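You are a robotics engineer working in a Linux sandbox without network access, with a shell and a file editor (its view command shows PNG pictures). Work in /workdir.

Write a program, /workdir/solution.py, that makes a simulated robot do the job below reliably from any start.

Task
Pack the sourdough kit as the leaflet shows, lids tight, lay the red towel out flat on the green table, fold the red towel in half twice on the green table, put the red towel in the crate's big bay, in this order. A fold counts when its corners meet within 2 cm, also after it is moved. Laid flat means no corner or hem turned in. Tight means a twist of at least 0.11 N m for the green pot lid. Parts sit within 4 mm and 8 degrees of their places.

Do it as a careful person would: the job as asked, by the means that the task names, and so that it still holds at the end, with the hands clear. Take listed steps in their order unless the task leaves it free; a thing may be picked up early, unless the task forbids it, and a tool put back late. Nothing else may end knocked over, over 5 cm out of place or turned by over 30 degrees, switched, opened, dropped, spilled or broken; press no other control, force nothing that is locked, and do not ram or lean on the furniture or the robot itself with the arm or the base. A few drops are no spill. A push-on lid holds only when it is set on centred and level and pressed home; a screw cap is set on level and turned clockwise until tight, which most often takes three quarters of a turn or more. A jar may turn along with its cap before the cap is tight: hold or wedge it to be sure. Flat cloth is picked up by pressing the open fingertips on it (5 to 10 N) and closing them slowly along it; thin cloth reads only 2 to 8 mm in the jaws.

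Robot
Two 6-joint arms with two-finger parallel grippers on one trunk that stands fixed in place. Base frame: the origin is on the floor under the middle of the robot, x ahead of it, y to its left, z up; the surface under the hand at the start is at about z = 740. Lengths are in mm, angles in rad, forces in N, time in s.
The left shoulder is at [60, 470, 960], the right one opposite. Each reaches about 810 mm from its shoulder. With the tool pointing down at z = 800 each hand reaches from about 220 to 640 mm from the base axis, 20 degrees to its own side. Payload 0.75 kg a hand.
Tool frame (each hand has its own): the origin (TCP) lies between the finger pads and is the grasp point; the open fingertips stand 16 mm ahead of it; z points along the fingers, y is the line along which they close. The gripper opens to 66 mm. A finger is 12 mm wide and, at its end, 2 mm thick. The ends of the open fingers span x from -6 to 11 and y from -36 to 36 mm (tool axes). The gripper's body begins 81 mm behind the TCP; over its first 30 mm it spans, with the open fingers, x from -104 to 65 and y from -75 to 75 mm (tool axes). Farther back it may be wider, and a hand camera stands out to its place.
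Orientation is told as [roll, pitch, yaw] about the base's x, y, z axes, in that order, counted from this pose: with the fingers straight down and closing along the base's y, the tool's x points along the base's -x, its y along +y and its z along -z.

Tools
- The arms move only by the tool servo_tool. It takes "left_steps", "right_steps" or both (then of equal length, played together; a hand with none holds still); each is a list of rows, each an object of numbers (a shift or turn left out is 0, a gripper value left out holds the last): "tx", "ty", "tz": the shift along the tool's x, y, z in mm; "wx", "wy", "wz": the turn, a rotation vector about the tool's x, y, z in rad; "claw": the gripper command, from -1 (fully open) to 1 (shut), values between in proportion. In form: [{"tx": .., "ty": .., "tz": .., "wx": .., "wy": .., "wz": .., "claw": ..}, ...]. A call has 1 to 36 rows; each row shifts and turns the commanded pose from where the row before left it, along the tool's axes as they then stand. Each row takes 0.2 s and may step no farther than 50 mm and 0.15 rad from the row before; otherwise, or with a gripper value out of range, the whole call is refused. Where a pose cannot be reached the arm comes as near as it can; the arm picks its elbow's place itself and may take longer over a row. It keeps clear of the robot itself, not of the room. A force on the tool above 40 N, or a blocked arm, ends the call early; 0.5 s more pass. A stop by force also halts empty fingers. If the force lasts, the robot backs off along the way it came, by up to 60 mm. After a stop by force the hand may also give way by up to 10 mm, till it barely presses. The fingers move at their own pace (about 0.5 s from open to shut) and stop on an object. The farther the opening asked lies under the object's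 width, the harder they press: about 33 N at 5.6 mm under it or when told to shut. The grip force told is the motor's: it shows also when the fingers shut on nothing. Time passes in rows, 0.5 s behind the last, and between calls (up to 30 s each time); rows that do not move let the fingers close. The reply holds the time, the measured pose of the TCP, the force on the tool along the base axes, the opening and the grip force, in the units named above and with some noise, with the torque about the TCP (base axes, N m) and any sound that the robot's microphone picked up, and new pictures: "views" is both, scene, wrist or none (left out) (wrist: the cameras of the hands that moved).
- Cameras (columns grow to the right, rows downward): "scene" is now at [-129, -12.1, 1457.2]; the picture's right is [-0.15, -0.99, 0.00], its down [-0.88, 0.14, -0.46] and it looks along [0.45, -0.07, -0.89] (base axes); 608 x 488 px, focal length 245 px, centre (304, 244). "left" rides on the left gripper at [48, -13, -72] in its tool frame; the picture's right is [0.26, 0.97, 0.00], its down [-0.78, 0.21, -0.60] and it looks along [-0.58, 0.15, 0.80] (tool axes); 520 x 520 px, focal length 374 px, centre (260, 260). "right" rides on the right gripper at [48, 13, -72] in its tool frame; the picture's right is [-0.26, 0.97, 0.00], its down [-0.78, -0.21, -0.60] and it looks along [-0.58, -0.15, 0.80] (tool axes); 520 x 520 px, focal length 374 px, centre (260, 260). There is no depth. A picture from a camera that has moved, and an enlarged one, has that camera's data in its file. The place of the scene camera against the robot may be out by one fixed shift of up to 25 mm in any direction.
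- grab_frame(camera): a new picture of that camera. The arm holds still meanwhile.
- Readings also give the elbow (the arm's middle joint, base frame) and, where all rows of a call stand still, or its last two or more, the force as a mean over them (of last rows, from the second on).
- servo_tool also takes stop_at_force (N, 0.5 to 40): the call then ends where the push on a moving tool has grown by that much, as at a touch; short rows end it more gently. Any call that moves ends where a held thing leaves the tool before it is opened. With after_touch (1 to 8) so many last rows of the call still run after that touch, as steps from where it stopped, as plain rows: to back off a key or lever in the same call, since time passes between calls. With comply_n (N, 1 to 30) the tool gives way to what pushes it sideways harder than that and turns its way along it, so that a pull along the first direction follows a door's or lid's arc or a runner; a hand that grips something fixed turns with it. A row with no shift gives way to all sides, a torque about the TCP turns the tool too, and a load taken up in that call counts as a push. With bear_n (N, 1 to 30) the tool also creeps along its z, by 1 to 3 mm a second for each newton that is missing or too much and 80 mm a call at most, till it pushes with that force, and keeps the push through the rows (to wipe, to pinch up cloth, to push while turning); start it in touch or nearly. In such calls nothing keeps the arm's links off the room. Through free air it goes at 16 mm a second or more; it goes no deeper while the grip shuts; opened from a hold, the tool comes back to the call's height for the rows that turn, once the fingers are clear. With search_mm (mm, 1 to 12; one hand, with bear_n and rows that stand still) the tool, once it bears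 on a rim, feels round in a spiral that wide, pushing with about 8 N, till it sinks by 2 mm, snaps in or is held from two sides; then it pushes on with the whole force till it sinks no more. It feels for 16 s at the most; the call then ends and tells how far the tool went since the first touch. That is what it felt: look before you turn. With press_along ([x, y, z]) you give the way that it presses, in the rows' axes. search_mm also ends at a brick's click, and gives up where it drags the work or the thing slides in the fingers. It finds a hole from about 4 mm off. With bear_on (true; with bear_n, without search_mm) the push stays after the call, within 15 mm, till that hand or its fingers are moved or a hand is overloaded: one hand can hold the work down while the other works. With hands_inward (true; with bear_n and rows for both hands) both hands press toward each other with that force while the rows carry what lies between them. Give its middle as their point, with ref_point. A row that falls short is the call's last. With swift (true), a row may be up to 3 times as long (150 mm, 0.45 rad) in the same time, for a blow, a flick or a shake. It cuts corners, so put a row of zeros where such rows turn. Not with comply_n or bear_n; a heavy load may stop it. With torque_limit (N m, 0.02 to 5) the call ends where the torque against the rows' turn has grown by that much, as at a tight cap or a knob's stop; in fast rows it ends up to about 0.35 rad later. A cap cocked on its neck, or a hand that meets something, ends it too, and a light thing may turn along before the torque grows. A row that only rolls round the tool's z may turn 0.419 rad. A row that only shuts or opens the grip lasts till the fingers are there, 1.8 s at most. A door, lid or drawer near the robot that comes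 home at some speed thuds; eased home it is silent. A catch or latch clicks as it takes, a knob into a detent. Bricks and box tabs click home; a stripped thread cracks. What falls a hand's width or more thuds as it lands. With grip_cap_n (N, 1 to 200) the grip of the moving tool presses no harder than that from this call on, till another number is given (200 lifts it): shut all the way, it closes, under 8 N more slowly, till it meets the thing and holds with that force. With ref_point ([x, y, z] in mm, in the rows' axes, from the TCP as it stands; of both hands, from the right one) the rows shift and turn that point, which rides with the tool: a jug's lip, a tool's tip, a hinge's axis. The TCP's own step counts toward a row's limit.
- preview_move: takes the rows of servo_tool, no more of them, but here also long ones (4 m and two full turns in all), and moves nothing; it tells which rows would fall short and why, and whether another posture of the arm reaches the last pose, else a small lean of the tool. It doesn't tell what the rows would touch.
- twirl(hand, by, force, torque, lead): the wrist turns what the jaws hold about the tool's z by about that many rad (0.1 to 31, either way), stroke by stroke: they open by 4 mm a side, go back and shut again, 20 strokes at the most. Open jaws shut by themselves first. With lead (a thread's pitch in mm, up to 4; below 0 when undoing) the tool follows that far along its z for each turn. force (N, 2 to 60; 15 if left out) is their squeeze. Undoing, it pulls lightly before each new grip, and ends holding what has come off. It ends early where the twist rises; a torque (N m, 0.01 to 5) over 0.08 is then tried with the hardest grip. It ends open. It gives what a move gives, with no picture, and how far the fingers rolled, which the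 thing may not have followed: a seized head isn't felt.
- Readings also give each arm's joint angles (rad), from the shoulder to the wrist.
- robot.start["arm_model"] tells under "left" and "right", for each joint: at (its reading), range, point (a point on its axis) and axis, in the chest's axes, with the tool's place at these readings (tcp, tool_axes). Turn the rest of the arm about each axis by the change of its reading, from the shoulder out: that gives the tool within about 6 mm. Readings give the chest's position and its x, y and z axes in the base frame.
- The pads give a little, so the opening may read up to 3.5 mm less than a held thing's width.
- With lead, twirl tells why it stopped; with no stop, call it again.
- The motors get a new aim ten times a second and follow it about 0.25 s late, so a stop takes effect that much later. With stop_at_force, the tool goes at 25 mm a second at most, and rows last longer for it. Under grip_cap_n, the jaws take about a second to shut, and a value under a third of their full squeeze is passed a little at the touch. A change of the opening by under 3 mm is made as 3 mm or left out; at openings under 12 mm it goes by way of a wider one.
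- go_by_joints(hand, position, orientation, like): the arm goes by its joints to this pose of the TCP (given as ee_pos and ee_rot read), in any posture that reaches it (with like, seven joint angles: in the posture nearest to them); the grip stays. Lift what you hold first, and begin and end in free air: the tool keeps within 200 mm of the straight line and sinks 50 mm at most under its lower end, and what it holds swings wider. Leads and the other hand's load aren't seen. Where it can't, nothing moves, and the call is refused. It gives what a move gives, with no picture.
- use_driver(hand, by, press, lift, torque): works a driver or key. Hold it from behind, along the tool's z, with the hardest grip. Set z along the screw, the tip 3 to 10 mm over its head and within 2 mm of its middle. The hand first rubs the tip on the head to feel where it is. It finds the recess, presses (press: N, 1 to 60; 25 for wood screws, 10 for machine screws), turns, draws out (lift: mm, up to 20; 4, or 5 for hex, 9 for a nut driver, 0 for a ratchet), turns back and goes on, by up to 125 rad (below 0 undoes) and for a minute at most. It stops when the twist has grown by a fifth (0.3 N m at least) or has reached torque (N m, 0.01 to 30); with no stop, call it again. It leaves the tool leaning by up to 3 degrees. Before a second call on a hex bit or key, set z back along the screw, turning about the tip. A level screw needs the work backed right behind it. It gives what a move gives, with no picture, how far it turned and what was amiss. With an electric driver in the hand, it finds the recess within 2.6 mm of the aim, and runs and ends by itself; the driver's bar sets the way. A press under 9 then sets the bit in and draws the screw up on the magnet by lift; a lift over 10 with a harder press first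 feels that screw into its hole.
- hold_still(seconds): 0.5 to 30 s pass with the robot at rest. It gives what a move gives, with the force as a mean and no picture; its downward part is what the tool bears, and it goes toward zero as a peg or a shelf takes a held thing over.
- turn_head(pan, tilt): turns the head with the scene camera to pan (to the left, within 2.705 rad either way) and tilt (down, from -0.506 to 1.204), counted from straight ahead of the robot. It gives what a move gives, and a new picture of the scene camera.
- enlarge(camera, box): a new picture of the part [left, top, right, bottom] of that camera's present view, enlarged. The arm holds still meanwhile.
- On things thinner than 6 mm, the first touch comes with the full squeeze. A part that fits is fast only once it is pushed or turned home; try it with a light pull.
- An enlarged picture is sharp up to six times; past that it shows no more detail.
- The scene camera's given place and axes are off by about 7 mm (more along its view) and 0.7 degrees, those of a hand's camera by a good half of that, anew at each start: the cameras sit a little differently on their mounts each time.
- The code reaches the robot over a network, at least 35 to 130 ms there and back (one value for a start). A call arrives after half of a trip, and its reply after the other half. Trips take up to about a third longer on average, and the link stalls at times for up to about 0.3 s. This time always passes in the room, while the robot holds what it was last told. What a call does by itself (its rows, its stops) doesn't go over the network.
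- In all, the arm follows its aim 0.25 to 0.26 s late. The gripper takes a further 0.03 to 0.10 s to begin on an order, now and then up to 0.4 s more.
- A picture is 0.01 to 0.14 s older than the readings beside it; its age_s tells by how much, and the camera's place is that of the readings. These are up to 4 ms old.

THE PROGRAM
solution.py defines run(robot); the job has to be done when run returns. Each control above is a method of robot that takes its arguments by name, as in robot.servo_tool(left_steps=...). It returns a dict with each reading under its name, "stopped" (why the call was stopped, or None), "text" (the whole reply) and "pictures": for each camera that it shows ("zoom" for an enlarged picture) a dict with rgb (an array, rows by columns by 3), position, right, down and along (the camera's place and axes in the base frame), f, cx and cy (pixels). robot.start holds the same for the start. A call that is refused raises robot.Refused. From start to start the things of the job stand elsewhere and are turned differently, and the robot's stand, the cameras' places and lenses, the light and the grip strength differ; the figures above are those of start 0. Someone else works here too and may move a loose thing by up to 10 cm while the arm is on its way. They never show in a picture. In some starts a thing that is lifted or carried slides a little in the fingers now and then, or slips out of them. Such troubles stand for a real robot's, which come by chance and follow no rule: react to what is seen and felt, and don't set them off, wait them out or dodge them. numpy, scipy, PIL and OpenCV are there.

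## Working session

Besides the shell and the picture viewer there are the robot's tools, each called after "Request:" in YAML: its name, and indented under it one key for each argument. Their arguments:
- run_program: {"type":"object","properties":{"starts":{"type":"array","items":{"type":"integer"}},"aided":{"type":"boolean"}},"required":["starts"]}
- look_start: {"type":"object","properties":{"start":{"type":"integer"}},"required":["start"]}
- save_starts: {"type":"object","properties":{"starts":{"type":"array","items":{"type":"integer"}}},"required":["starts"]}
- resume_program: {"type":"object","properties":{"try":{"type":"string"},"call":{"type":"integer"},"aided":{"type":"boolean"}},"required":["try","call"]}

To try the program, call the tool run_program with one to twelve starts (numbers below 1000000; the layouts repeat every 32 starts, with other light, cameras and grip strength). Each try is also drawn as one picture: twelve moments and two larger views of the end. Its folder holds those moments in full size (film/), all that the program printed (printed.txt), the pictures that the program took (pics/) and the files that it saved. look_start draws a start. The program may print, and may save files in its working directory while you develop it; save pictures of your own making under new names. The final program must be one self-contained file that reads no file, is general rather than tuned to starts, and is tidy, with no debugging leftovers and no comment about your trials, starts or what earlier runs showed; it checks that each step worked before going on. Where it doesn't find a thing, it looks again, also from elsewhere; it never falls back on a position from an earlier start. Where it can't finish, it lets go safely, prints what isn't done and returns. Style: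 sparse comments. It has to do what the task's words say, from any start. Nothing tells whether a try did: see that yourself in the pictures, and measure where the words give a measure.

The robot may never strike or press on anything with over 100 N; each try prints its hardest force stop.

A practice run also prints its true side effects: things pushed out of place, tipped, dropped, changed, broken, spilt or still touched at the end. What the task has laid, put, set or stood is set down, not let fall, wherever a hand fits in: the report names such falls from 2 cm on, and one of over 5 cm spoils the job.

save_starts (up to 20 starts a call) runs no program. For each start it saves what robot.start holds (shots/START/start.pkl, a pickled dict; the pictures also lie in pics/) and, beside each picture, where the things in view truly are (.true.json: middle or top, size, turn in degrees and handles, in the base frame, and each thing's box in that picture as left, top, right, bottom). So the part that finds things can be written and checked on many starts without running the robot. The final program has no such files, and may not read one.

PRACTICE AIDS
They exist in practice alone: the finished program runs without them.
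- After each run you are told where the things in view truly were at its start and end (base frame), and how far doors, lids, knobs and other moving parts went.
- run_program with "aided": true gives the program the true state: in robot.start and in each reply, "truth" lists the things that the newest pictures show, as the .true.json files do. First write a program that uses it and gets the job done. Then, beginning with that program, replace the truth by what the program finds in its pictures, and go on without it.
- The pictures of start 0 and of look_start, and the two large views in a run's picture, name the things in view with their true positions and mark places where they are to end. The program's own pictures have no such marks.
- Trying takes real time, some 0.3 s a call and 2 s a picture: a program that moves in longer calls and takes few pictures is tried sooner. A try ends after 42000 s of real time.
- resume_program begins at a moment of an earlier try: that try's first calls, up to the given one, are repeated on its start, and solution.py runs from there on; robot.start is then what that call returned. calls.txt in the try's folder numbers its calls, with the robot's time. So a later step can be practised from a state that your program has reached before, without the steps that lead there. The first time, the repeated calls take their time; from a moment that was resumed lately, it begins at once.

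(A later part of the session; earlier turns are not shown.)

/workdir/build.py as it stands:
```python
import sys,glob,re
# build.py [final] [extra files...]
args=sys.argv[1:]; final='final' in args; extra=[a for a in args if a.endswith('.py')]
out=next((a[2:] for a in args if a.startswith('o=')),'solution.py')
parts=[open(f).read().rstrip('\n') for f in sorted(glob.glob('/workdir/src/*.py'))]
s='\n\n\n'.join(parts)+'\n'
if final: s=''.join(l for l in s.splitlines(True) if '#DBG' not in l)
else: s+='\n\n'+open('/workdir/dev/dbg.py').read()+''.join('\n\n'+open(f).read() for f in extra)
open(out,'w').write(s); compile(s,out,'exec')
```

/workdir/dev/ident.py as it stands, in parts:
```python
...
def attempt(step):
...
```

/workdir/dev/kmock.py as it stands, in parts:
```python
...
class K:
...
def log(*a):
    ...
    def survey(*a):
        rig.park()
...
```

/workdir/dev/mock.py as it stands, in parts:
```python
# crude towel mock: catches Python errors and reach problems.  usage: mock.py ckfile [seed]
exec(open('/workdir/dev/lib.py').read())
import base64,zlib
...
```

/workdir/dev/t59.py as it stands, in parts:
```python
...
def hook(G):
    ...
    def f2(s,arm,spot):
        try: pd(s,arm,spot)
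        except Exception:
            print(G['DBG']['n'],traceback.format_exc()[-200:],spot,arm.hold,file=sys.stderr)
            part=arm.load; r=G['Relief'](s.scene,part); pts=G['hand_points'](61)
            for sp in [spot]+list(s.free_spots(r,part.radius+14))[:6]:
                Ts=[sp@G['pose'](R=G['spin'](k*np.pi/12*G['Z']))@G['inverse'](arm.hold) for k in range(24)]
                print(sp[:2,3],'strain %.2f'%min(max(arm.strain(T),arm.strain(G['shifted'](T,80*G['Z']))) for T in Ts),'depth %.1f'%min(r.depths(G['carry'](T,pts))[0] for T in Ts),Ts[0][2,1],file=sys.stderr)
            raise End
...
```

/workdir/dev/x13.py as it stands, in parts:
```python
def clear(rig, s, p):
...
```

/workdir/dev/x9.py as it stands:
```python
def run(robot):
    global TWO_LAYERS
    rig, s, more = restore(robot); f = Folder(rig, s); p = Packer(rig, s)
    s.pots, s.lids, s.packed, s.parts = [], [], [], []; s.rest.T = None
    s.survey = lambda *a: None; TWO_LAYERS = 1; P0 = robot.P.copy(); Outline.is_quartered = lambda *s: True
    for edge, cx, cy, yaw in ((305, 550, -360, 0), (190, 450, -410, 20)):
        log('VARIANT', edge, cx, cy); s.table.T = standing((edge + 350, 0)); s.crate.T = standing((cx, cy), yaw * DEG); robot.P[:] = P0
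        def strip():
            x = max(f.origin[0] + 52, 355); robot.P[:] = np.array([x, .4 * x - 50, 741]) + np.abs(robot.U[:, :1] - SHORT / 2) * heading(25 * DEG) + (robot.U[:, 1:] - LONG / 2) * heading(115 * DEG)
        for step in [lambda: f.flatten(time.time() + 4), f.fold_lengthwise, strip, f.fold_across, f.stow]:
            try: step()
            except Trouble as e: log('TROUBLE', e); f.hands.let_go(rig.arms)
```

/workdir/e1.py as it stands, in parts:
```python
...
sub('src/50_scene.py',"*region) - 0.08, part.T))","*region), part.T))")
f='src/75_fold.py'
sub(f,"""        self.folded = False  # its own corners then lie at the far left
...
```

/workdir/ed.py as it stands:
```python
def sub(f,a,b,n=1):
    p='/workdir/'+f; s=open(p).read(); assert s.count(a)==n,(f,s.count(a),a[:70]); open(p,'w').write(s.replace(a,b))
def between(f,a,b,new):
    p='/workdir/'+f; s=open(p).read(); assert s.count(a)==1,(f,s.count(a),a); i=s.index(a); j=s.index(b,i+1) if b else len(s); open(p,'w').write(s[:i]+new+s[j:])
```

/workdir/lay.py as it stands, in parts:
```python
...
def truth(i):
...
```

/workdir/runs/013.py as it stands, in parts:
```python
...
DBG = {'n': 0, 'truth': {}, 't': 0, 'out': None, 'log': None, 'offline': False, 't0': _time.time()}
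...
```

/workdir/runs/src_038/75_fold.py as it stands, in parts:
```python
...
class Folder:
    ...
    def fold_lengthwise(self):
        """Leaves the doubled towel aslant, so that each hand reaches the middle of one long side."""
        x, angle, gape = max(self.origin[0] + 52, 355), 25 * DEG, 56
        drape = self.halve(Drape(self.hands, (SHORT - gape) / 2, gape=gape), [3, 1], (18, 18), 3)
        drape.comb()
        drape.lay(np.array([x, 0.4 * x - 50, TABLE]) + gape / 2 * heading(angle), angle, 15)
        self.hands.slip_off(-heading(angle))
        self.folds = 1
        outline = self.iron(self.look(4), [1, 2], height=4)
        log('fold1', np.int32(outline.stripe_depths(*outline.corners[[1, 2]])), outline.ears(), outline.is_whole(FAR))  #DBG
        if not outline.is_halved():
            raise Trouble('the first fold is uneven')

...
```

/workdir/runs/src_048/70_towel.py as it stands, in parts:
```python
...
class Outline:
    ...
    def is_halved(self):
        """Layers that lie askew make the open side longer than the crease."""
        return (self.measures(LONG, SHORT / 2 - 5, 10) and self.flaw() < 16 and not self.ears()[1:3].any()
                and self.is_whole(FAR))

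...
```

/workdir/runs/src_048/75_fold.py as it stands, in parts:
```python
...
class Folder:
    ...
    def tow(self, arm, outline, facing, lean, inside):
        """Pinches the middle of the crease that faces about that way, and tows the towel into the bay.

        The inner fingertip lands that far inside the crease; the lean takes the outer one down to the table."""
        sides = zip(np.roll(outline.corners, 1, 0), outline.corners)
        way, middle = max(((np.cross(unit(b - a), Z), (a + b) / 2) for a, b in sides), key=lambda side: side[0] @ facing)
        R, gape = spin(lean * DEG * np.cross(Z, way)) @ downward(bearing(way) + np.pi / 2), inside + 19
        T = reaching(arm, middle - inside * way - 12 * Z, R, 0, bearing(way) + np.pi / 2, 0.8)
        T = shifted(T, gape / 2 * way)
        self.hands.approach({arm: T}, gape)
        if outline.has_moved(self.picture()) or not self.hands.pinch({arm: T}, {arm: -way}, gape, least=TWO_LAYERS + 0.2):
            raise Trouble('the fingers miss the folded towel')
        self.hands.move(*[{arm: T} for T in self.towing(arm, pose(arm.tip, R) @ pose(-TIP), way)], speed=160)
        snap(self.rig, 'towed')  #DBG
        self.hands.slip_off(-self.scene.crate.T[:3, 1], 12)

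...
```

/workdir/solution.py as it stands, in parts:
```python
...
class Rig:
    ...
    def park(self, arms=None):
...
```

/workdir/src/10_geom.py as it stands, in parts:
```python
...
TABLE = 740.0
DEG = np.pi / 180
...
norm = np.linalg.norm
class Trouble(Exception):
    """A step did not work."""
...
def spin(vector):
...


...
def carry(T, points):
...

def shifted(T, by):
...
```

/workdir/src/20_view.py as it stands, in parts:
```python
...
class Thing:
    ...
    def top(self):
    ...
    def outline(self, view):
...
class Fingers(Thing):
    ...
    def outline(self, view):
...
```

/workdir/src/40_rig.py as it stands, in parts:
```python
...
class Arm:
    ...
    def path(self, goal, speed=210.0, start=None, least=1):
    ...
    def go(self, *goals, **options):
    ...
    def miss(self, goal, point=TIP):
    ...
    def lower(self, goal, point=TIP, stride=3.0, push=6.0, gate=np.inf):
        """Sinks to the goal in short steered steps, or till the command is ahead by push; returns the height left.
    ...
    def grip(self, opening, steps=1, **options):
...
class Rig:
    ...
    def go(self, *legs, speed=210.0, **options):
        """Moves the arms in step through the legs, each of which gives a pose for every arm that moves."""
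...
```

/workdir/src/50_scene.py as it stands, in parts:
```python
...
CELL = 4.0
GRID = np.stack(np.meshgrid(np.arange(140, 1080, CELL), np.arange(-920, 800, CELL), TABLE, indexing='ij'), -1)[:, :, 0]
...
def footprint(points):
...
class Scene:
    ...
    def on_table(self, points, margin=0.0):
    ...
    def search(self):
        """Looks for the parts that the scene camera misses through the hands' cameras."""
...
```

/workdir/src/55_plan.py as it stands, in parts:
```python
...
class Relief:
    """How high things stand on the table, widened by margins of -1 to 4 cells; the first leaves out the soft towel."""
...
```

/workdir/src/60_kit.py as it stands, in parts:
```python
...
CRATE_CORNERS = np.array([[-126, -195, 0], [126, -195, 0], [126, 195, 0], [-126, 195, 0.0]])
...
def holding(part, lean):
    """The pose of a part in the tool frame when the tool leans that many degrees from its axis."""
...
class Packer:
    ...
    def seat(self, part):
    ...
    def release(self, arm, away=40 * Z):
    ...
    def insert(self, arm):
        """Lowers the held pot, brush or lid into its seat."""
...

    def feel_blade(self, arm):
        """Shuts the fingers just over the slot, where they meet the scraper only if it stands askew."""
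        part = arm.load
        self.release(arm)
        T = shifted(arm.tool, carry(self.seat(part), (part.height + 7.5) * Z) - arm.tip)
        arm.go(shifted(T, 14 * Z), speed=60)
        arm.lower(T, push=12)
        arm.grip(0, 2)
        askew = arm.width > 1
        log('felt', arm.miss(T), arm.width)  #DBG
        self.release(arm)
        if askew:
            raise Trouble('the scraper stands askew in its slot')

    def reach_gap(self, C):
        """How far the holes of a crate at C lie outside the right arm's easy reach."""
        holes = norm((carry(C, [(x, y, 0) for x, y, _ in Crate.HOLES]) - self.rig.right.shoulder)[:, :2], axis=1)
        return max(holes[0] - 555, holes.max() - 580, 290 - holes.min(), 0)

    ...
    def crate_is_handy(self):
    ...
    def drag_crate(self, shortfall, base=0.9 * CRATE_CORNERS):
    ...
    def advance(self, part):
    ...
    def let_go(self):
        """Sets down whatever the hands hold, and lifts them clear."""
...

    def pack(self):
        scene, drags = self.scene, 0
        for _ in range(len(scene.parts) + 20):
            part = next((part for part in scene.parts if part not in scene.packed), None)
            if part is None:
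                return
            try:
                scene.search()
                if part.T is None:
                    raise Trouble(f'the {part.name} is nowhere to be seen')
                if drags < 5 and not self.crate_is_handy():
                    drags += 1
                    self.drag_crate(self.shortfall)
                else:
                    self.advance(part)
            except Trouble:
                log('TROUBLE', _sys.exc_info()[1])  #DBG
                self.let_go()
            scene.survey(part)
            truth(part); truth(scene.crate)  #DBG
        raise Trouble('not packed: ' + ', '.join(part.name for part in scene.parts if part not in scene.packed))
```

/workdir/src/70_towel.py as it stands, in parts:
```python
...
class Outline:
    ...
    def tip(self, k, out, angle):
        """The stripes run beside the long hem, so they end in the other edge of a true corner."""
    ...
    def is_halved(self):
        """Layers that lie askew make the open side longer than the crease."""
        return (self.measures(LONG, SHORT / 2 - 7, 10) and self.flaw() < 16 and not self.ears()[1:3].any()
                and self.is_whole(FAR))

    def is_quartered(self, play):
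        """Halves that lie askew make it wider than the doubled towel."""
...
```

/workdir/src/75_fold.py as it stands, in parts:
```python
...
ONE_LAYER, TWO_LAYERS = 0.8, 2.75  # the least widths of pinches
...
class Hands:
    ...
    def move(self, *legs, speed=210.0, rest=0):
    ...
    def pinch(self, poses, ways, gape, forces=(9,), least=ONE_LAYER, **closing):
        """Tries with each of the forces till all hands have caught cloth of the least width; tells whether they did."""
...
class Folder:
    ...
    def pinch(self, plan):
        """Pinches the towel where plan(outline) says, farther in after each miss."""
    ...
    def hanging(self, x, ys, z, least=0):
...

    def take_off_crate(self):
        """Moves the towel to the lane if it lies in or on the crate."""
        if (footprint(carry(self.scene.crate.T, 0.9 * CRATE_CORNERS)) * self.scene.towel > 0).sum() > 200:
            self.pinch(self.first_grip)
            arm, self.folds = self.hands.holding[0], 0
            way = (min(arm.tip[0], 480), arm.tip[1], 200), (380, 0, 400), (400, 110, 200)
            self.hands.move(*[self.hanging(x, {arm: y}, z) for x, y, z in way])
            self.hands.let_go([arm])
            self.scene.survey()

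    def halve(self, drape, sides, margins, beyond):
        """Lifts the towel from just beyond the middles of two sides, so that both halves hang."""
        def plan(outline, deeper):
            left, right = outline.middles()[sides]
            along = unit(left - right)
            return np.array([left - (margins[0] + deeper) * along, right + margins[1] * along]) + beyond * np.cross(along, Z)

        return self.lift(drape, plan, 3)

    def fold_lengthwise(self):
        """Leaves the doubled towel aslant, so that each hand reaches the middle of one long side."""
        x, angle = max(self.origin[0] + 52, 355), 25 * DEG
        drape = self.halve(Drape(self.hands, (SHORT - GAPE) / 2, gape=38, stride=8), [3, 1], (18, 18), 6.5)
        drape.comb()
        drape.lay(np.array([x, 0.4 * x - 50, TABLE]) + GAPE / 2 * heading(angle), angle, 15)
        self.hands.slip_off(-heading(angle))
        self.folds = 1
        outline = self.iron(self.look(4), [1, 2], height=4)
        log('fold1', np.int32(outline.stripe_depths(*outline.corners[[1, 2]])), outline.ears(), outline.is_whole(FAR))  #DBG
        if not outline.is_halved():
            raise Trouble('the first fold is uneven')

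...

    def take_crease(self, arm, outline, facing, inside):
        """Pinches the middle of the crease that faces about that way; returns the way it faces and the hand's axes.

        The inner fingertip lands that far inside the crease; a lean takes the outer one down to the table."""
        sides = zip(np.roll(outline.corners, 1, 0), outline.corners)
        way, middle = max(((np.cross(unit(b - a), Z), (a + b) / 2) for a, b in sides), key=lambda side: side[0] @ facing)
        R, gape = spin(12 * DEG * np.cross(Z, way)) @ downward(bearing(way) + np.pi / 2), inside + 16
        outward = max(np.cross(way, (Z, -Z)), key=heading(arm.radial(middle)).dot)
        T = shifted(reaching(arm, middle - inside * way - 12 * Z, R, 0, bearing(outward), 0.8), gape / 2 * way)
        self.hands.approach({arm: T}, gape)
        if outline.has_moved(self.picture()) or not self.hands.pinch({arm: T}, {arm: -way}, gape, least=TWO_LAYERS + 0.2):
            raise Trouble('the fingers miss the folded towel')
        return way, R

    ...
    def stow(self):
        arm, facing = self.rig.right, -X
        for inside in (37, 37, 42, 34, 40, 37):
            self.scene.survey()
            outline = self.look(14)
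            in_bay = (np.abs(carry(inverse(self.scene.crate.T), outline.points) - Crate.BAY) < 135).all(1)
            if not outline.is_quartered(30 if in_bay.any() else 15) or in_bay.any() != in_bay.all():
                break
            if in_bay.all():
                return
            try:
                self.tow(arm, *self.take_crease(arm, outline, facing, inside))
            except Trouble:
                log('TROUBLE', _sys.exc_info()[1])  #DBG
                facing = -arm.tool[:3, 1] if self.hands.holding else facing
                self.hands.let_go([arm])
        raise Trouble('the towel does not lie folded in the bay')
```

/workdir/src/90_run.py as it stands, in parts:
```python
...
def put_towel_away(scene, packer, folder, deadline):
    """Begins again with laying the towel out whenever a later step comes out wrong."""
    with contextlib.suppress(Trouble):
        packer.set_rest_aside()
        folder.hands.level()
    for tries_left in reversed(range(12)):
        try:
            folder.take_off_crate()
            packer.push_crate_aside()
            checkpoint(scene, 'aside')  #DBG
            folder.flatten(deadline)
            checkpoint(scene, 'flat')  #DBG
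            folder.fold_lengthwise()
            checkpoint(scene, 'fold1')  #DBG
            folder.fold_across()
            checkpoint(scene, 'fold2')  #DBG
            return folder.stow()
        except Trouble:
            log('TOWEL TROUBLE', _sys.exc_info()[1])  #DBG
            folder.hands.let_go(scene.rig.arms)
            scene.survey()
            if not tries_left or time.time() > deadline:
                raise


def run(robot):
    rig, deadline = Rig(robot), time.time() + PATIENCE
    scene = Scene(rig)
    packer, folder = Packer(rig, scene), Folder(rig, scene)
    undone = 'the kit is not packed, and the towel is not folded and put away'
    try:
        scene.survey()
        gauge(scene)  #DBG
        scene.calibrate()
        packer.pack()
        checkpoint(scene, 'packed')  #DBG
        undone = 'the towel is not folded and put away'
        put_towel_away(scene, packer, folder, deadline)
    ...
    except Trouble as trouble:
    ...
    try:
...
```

```bash
cd /workdir; export OMP_NUM_THREADS=1; cat > /tmp/e56.py <<'E'
import sys; sys.path.insert(0,'/workdir')
from ed import *
K,F,T,R='src/60_kit.py','src/75_fold.py','src/70_towel.py','src/90_run.py'
between(K,'    def feel_blade(self, arm):','    def reach_gap(','''    def feel_blade(self, arm):
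        """Shuts the fingers just over the scraper, which they meet only if it stands askew, and then on its top."""
        part, widths = arm.load, []
        self.release(arm)
        for above in (7.5, -9):
            T = shifted(arm.tool, carry(self.seat(part), (part.height + above) * Z) - arm.tip)
            arm.go(shifted(T, 14 * Z), speed=60)
            arm.lower(T, push=12)
            arm.grip(0, 2)
            widths.append(arm.width)
            log('felt', arm.miss(T), arm.width)  #DBG
            arm.grip(20, 2)
        arm.go(shifted(arm.tool, 50 * Z), speed=120)
        if not widths[0] < 1 < widths[1]:
            raise Trouble('the scraper does not stand square in its slot')

''')
between(K,'    def pack(self):',None,'''    def towel_hinders(self, part):
        cloth = GRID[self.scene.towel > 0]
        return part.T is None or any((norm(cloth - T[:3, 3], axis=1) < 70).any() for T in (part.T, self.seat(part)))

    def pack(self, shift_towel):
        scene, drags, setbacks = self.scene, 0, collections.Counter()
        for _ in range(len(scene.parts) + 30):
            part = next((part for part in scene.parts if part not in scene.packed), None)
            if part is None:
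                return
            try:
                scene.search()
                if setbacks[part] > 1 and self.towel_hinders(part):
                    log('SHIFT TOWEL', part.name)  #DBG
                    setbacks.clear()
                    shift_towel()
                elif part.T is None:
                    raise Trouble(f'the {part.name} is nowhere to be seen')
                elif drags < 5 and not self.crate_is_handy():
                    drags += 1
                    self.drag_crate(self.shortfall)
                else:
                    self.advance(part)
            except Trouble:
                log('TROUBLE', _sys.exc_info()[1])  #DBG
                setbacks[part] += 1
                self.let_go()
            scene.survey(part)
            truth(part); truth(scene.crate)  #DBG
        raise Trouble('not packed: ' + ', '.join(part.name for part in scene.parts if part not in scene.packed))
''')
sub(K,"(norm(cloth - T[:3, 3], axis=1) < 70)","(norm(cloth - T[:2, 3], axis=1) < 45)")
sub(K,"cloth = GRID[self.scene.towel > 0]\n","cloth = GRID[self.scene.towel > 0, :2]\n")
between(F,'    def take_off_crate(self):','    def halve(','''    def shift_heap(self):
        """Lifts the towel off whatever it covers, and lowers it in a heap where there is most room."""
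        room = ndimage.distance_transform_edt((Relief(self.scene).heights < TABLE + 1) & self.scene.on_table(GRID))
        try:
            self.pinch(self.first_grip)
            arm, self.folds = self.hands.holding[0], 0
            handy = (np.abs(norm((GRID - arm.shoulder)[..., :2], axis=2) - 470) < 150) & (np.abs(GRID[..., 1] - 100) < 260)
            start, end = (min(arm.tip[0], 480), arm.tip[1]), GRID[handy][room[handy].argmax(), :2]
            log('heap', arm.side, start, end, room[handy].max() * CELL)  #DBG
            self.hands.move(*[self.hanging(x, {arm: y}, z) for (x, y), z in ((start, 200), (start, 500), (end, 500), (end, 150))])
        finally:
            self.hands.let_go(self.rig.arms)

    def take_off_crate(self):
        if (footprint(carry(self.scene.crate.T, 0.9 * CRATE_CORNERS)) * self.scene.towel > 0).sum() > 200:
            self.shift_heap()
            self.scene.survey()

''')
sub(F,"(18, 18), 6.5)","(18, 18), 3)")
sub(T,"SHORT / 2 - 7, 10","SHORT / 2 - 5, 10")
sub(F,"def take_crease(self, arm, outline, facing, inside):","def take_crease(self, arm, outline, facing, lean, inside, force):")
sub(F,"crease; a lean takes","crease; the lean takes")
sub(F,"spin(12 * DEG * np.cross(Z, way))","spin(lean * DEG * np.cross(Z, way))")
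sub(F,"gape, least=TWO_LAYERS + 0.2)","gape, [force], TWO_LAYERS + 0.2)")
sub(F,"for inside in (37, 37, 42, 34, 40, 37):","for grip in ((10, 35, 9), (8, 33, 16), (12, 40, 9), (6, 37, 20), (8, 31, 9), (10, 40, 13), None):")
sub(F,"""            if not outline.is_quartered(30 if in_bay.any() else 15) or in_bay.any() != in_bay.all():
                break
            if in_bay.all():
                return
""","""            if in_bay.all() and outline.is_quartered(30):
                return
            if in_bay.any() or not outline.is_quartered(15) or not grip:
                break
""")
sub(F,"outline, facing, inside))","outline, facing, *grip))")
sub(R,"range(12)","range(24)")
sub(R,"packer.pack()","packer.pack(folder.shift_heap)")
sub(R,"15000.0","36000.0")
E
python3 /tmp/e56.py; cat dev/kmock.py | cut -c1-200 | head -60; cat dev/mock.py | cut -c1-170 | head -70
```

```text
# kinematic kit mock: catches Python errors and strain
__name__='x'; exec(open('/workdir/dev/t13.py').read()); exec(open('/workdir/dev/ident.py').read()); exec(open('/workdir/dev/x2.py').read())
class K:
    class Refused(Exception): pass
    def __init__(s,rig,scene): s.rig,s.scene=rig,scene; s.cmd={a.side:a.command.copy() for a in rig.arms}; s.w={'left':66.,'right':66.}; s.t=0; s.n=0; s.q={}
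    def servo_tool(s,left_steps=(),right_steps=(),**k):
        assert 0<max(len(left_steps),len(right_steps))<=36
        r={'stopped':None,'heard':'snap'}; hard={}
        for a,rows in zip(s.rig.arms,(left_steps,right_steps)):
            h=a.side
            for row in list(rows)+[{}]:
                s.cmd[h]=s.cmd[h]@nudged(pose(),np.array([row.get(x,0) for x in ROW_KEYS],float))
                q=backward(a.shoulder,s.cmd[h]); w=weight_moments(q); q=q+2.9*w/1000; fr=np.array([4,3.6+1.15*abs(w[1]),7,2.2,1.8,5])/1000; s.q[h]=np.clip(s.q.get(h,q),q-fr,q+fr); T=forward(a.shoulder
                if 'claw' in row:
                    g=[p.girth(inverse(T)@p.T) for p in s.scene.known[1:] if norm(p.middle-carry(T,TIP))<50 and carry(T,TIP)[2]<p.top+1 and s.w[h]>p.girth(inverse(T)@p.T)-1]
                    s.w[h]=max([(1-row['claw'])*33]+g[-1:])
            s.n+=len(rows)>0 and list(rows[0])==['wz']
            r.update({h+'_ee_pos':T[:3,3],h+'_ee_rot':Rotation.from_matrix(T[:3,:3]@downward(0).T).as_euler('xyz'),h+'_grip_width':s.w[h],h+'_ft_force':[0,0,0],h+'_ft_torque':[0,0,.4*(s.n>22)]})
        s.t+=.6+.2*max(len(left_steps),len(right_steps)); r['time_s']=s.t
        if max(hard.values())>.95: print('   STRAIN %.2f'%max(hard.values()),[f.name for f in _tb.extract_stack()[2:-2]][1:5])
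        return r
_record=lambda *a:None
def log(*a):
    if not a[0].startswith((' ','taking','took','corner','inserted','put','hop','DONE','dra')): print(*a)
for i in map(int,sys.argv[1:]):
    rig,s,p=world(i); rig.robot=K(rig,s); DBG['drops']=dict(DROPS.get(i,{})); print('=====',i)
    def survey(*a):
        rig.park()
        for part in s.parts:
            if part.T is None:
                at=next(p.free_spots(Relief(s),60))[:3,3] if DROPS[i][part.name][0]!='bay' else carry(s.crate.T,[0,20,5]); fallen=part.height>20; part.T=part.posed(at+(part.width if fallen else part.h
    def sight(arm,*a):
        if arm.load: arm.load.T=arm.tool@arm.hold
        return collections.defaultdict(lambda:1)
    s.survey,s.sight,s.check_blade=survey,sight,sight
    def drag(sf,base=.9*CRATE_CORNERS,old=p.drag_crate):
        path=p.plan_drag(sf,base); old(sf,base); s.crate.T=path[-1]@inverse(path[0])@s.crate.T; s.follow_crate()
    p.drag_crate=drag
    attempt(p.pack); attempt(p.set_rest_aside); attempt(p.push_crate_aside); attempt(p.put_rest_back); print('time',rig.robot.t)
# crude towel mock: catches Python errors and reach problems.  usage: mock.py ckfile [seed]
exec(open('/workdir/dev/lib.py').read())
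import base64,zlib
class Mock:
    class Refused(Exception): pass
    def __init__(s,st,seed):
        s.cmd={a['side']:a['command'].copy() for a in st['arms']}; s.w={'left':66.,'right':66.}; s.pin={}; s.q={}; s.t=0; s.rig=None
        n,m=13,15; s.U=np.stack(np.meshgrid(np.linspace(0,SHORT,n),np.linspace(0,LONG,m),indexing='ij'),-1).reshape(-1,2); I=np.arange(n*m).reshape(n,m)
        s.Q=np.stack([I[:-1,:-1],I[1:,:-1],I[1:,1:],I[:-1,1:]],-1).reshape(-1,4); s.E=[]
        for p in (0,1): s.E+=[(I[p:-1:2].ravel(),I[p+1::2].ravel(),1),(I[:,p:-1:2].ravel(),I[:,p+1::2].ravel(),1),(I[p:-1:2,:-1].ravel(),I[p+1::2,1:].ravel(),.5),(I[p:-1:
        r=np.random.default_rng(seed); P=s.U-s.U.mean(0)
        for k in range(3*(seed>0)):
            h=heading(r.uniform(0,7))[:2]; d=(P-P.mean(0))@h-r.uniform(10,50); P=P-2*np.maximum(d,0)[:,None]*h
        s.P=np.c_[P-P.mean(0)+(450,40),np.full(len(P),741.)]; s.start=s.reply()
    def tip(s,h):
        a=getattr(s.rig,h); return carry(a.true(backward(a.shoulder,s.read[h]),a.errors),TIP)
    def reply(s):
        s.read={}
        for h,T in s.cmd.items():
            sh=np.array([60,470 if h=='left' else -470,960.]); q=backward(sh,T); w=weight_moments(q); q=q+2.9*w/1000; fr=np.array([4,3.6+1.15*abs(w[1]),7,2.2,1.8,5])/1000
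            if norm(wrist(T)-sh)>612: print('  OUT OF REACH',h,T[:3,3],norm(wrist(T)-sh))
            if s.rig: s.read[h]=shifted(s.read[h],max(742-s.tip(h)[2],0)*Z)
        if len(s.pin)==2:
            d=s.tip('left')-s.tip('right'); e=max(norm(d)-norm(s.U[s.pin['left']]-s.U[s.pin['right']]),0)/2*unit(d)
            s.read={'left':shifted(s.read['left'],-e),'right':shifted(s.read['right'],e)}
        r={'stopped':None,'time_s':s.t,'pictures':{}}
        for h,T in s.read.items(): r.update({h+'_ee_pos':T[:3,3],h+'_ee_rot':Rotation.from_matrix(T[:3,:3]@downward(0).T).as_euler('xyz'),h+'_grip_width':s.w[h],h+'_ft_fo
        return r
    def close(s):
        A=[getattr(s.rig,h) for h in s.cmd]; T=[a.true(backward(a.shoulder,s.read[a.side]),a.errors) for a in A]
        s.near=min(s.near,cKDTree(limb(A[0],T[0])).query(limb(A[1],T[1]))[0].min()); s.hard=np.maximum(s.hard,[a.strain(t) for a,t in zip(A,T)])
    def hold_still(s,seconds): return s.reply()
    def servo_tool(s,left_steps=(),right_steps=(),**k):
        assert 0<max(len(left_steps),len(right_steps))<=36 and (not left_steps or not right_steps or len(left_steps)==len(right_steps))
        s.near,s.hard=999,0
        for rows in itertools.zip_longest(left_steps,right_steps,fillvalue={}):
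            old={h:s.tip(h) for h in s.cmd}; s.t+=.2
            for h,row in zip(('left','right'),rows):
                s.cmd[h]=s.cmd[h]@nudged(pose(),np.array([row.get(x,0) for x in ROW_KEYS],float))
                if 'claw' in row:
                    assert abs(row['claw'])<=1; s.w[h]=(1-row['claw'])*33
                    if s.w[h]>8: s.pin.pop(h,None)
                    elif s.w[h]<1:
                        d=norm(s.P-old[h],axis=1)
                        if d.min()<24: s.pin[h]=d.argmin(); s.w[h]=2.5
            s.reply(); s.close(); new={h:s.tip(h) for h in s.cmd}
            for f in np.linspace(0,1,13)[1:] if s.pin else ():
                P0=s.P.copy(); s.P[:,2]-=4
                for _ in range(4):
                    for a,b,k in s.E:
                        d=s.P[b]-s.P[a]; l=norm(d,axis=1)[:,None]+1e-6; c=d*(1-norm(s.U[b]-s.U[a],axis=1)[:,None]/l)*k/2; s.P[a]+=c; s.P[b]-=c
                    low=s.P[:,2]<741.5; s.P[low]+=.3*(P0[low]-s.P[low])*(1,1,0)
                    for h,i in s.pin.items():
                        p=old[h]+f*(new[h]-old[h]); d=s.P-p; s.P=p+d*np.minimum(norm(s.U-s.U[i],axis=1)/(norm(d,axis=1)+1e-6),1)[:,None]
                    s.P[:,2]=np.maximum(s.P[:,2],741)
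        s.t+=.6
        if s.near<40 or max(s.hard)>.75: print('   near %.0f strain'%s.near,s.hard)
        return s.reply()
    def enlarge(s,camera,box):
        H=s.rig.head; k=H.size[0]/(box[2]-box[0]); c=(H.centre+.5-box[:2])*k; I=np.zeros((488,608,3),np.uint8); I[:]=80,105,89
        d=(s.P-H.eye)@H.T[:3,:3]; u=d[:,:2]/d[:,2:]*H.f*k+c-.5
        for q in s.Q: cv2.fillConvexPoly(I,cv2.convexHull(np.int32(u[q]*8)),(150,55,45),8,3)
        return {'pictures':{'zoom':{'rgb':I,'f':H.f*k,'cx':c[0],'cy':c[1]}}}
st=pickle.load(open(sys.argv[1],'rb')); st['more']['name']='mock'; STATE=base64.b64encode(zlib.compress(pickle.dumps({0:st})))
exec(open(sys.argv[3]).read()); snap=checkpoint=lambda *a,**k:None
def show_outline(v,o): print("  look %.2f %.0f"%(o.area,o.flaw()),o.sides,np.int32(o.corners[:,:2]).tolist())
Outline.stripe_depths=lambda s,a,b:np.full(14,34.)
robot=Mock(st,int(sys.argv[2])); _restore=restore
def restore(robot):
    r=_restore(robot); robot.rig=r[0]; return r
```

```bash
cd /workdir; export OMP_NUM_THREADS=1; python3 - <<'E'
from ed import *
sub('src/75_fold.py',"""on_table(GRID))
        try:
""","""on_table(GRID))
        self.rig.park()
        try:
""")
sub('dev/kmock.py',"attempt(p.pack);","print([p.towel_hinders(x) for x in s.parts]); attempt(lambda:p.pack(lambda:print('SHIFT')));")
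sub('dev/x9.py',"f.fold_across, f.stow]","f.fold_across, f.stow, f.shift_heap]")
sub('dev/x9.py',"((305, 550, -360, 0), (190, 450, -410, 20))","((190, 450, -410, 20),)")
E
cat > dev/x21.py <<'E'
class Cap(BaseException): pass
CAP = 100 * 60
_record, _run = record, run
def record(*a):
    _record(*a)
    if _time.time() - DBG['t0'] > CAP: raise Cap
def snap(*a): pass
def run(robot):
    try: _run(robot)
    except Cap: log('CAP'); print('Not done: the practice run was cut off at its time cap.')
E
(timeout 50 python3 dev/kmock.py 29 > /tmp/k.txt 2>&1 &) ; timeout 50 python3 dev/mock.py runs/021_start10/ck_0172_flat.pkl 0 dev/x9.py 2>&1 | grep -v "look\|moved\|near" | tail -22 | cut -c1-200; tail -20 /tmp/k.txt | cut -c1-200; printf 'def run(robot):\n    robot.hold_still(seconds=0.5)\n' > solution.py
```

```text
  pulled 5.595342364994053 [('right', array([ 0.52, -6.55,  0.  ])), ('left', array([-7.13,  8.02,  0.  ]))]
  smoothed [('right', array([ 23.24, -33.06,   0.  ]), 62.0), ('left', array([-28.98,  32.27,   0.  ]), 62.0)]
NEATEN 1 [False False False False] True True 394 True
pinch left [451.53 217.94 742.  ] lean 0 [-5.6  -9.75  0.02] 2.5 38 9
pinch right [ 451.78 -138.02  742.  ] lean 0 [-4.9   9.27 -0.01] 2.5 38 9
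  raised [('left', 2.5), ('right', 2.5)]
  smoothed [('right', array([ 21.08, -28.75,  -2.  ]), 62.0), ('left', array([-4.84, 36.38, -2.  ]), 62.0)]
fold1 [34 34 34 34 34 34 34 34 34 34 34 34 34 34] [ True False False  True] True
TROUBLE the first fold is uneven
pinch left [494.59 149.68 742.  ] lean 17 [-9.52  6.06  0.01] 2.5 50.0 20
pinch right [367.61  90.57 742.  ] lean 33 [ -6.52 -16.26   0.05] 2.5 50.0 20
  raised [('left', 2.5), ('right', 2.5)]
  flung 123.40000000000082 [(array([0.07, 0.1 , 0.07]), 2.5), (array([ 1.75,  4.32, 10.62]), 2.5)]
fold2 True 2 [156 239]
TROUBLE the second fold is uneven
pinch right [351.07  54.58 742.  ] lean 10 [-2.59 -5.62  0.01] 2.5 51 9
  raised [('right', 2.5)]
TROUBLE the towel does not lie folded in the bay
pinch right [ 439.63 -369.69  742.  ] lean 0 [-5.61 -1.64  0.01] 2.5 50.0 9
  raised [('right', 2.5)]
heap right (np.float64(438.08629248461887), np.float64(-370.12182884480274)) [ 300. -140.] 104.0
time 196.79999999999777
```

Request:
resume_program:
  try: "055_start145"
  call: 1
  aided: true

```text
start 145: the program ran to its end; ended at 4 s after 1 calls; force stops 0; side effects: none; picture: runs/056_start145/film.png
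truly, at the start (base frame, mm): sourdough kit crate middle [538.0, -290.0, 758.0], turned -88.0 degrees; starter pot middle [318.0, 254.0, 771.0], turned 114.0 degrees; flour pot middle [637.0, 368.0, 768.0], turned 13.0 degrees; seed pot middle [595.0, 39.0, 765.0], turned 173.0 degrees; salt pot middle [571.0, 286.0, 762.0], turned 51.0 degrees; round flour brush middle [351.0, 125.0, 768.0], turned -95.0 degrees; small bowl scraper middle [474.0, 306.0, 776.0], turned -65.0 degrees; green pot lid middle [402.0, 438.0, 747.0], turned 161.0 degrees; yellow pot lid middle [607.0, 142.0, 747.0], turned -109.0 degrees; purple pot lid middle [499.0, 463.0, 747.0], turned -120.0 degrees; blue pot lid middle [499.0, 392.0, 747.0], turned -79.0 degrees; red towel middle [430.0, -18.0, 759.0], its own corners [[481.0, 31.0, 741.0], [550.0, -66.0, 741.0], [351.0, -27.0, 741.0], [335.0, 95.0, 751.0]], 27% lying open; green table top [600.0, -20.0, 740.0], turned -90.0 degrees; crate's big bay top [600.0, -288.0, 745.0], turned -88.0 degrees; scraper rest middle [474.0, 306.0, 749.0], turned -65.0 degrees
truly, at the end (base frame, mm): sourdough kit crate middle [538.0, -290.0, 758.0], turned -88.0 degrees; starter pot middle [318.0, 254.0, 771.0], turned 114.0 degrees; flour pot middle [637.0, 368.0, 768.0], turned 13.0 degrees; seed pot middle [595.0, 39.0, 765.0], turned 173.0 degrees; salt pot middle [571.0, 286.0, 762.0], turned 51.0 degrees; round flour brush middle [351.0, 125.0, 768.0], turned -95.0 degrees; small bowl scraper middle [474.0, 306.0, 776.0], turned -65.0 degrees; green pot lid middle [402.0, 438.0, 747.0], turned 161.0 degrees; yellow pot lid middle [607.0, 142.0, 747.0], turned -109.0 degrees; purple pot lid middle [499.0, 463.0, 747.0], turned -120.0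 degrees; blue pot lid middle [499.0, 392.0, 747.0], turned -79.0 degrees; red towel middle [430.0, -18.0, 759.0], its own corners [[481.0, 31.0, 741.0], [550.0, -66.0, 741.0], [351.0, -27.0, 741.0], [335.0, 95.0, 751.0]], 27% lying open; green table top [600.0, -20.0, 740.0], turned -90.0 degrees; crate's big bay top [600.0, -288.0, 745.0], turned -88.0 degrees; scraper rest middle [474.0, 306.0, 749.0], turned -65.0 degrees
```

```bash
cd /workdir; python3 build.py final; tail -20 /tmp/k.txt | cut -c1-200
```

```text
===== 29
[False, False, False, False, False, False, False, False, False, False]
handover [-0.   -0.   -0.01] 0 0
felt [ 0.95  0.33 -0.07] 0.0
felt [-0.03  0.17 -0.5 ] 4.0
time 811.7999999999955
```

```bash
cd /workdir; python3 - <<'E'
from ed import *
F,R='src/75_fold.py','src/90_run.py'
sub(F,"(18, 18), 3)","(18, 18), 4)")
sub('dev/x21.py',"100 * 60","116 * 60")
E
python3 build.py final o=/tmp/final_057.py; python3 build.py dev/x21.py; cp -r src runs/src_057; cp /tmp/final_057.py runs/
```

```text
(no output)
```

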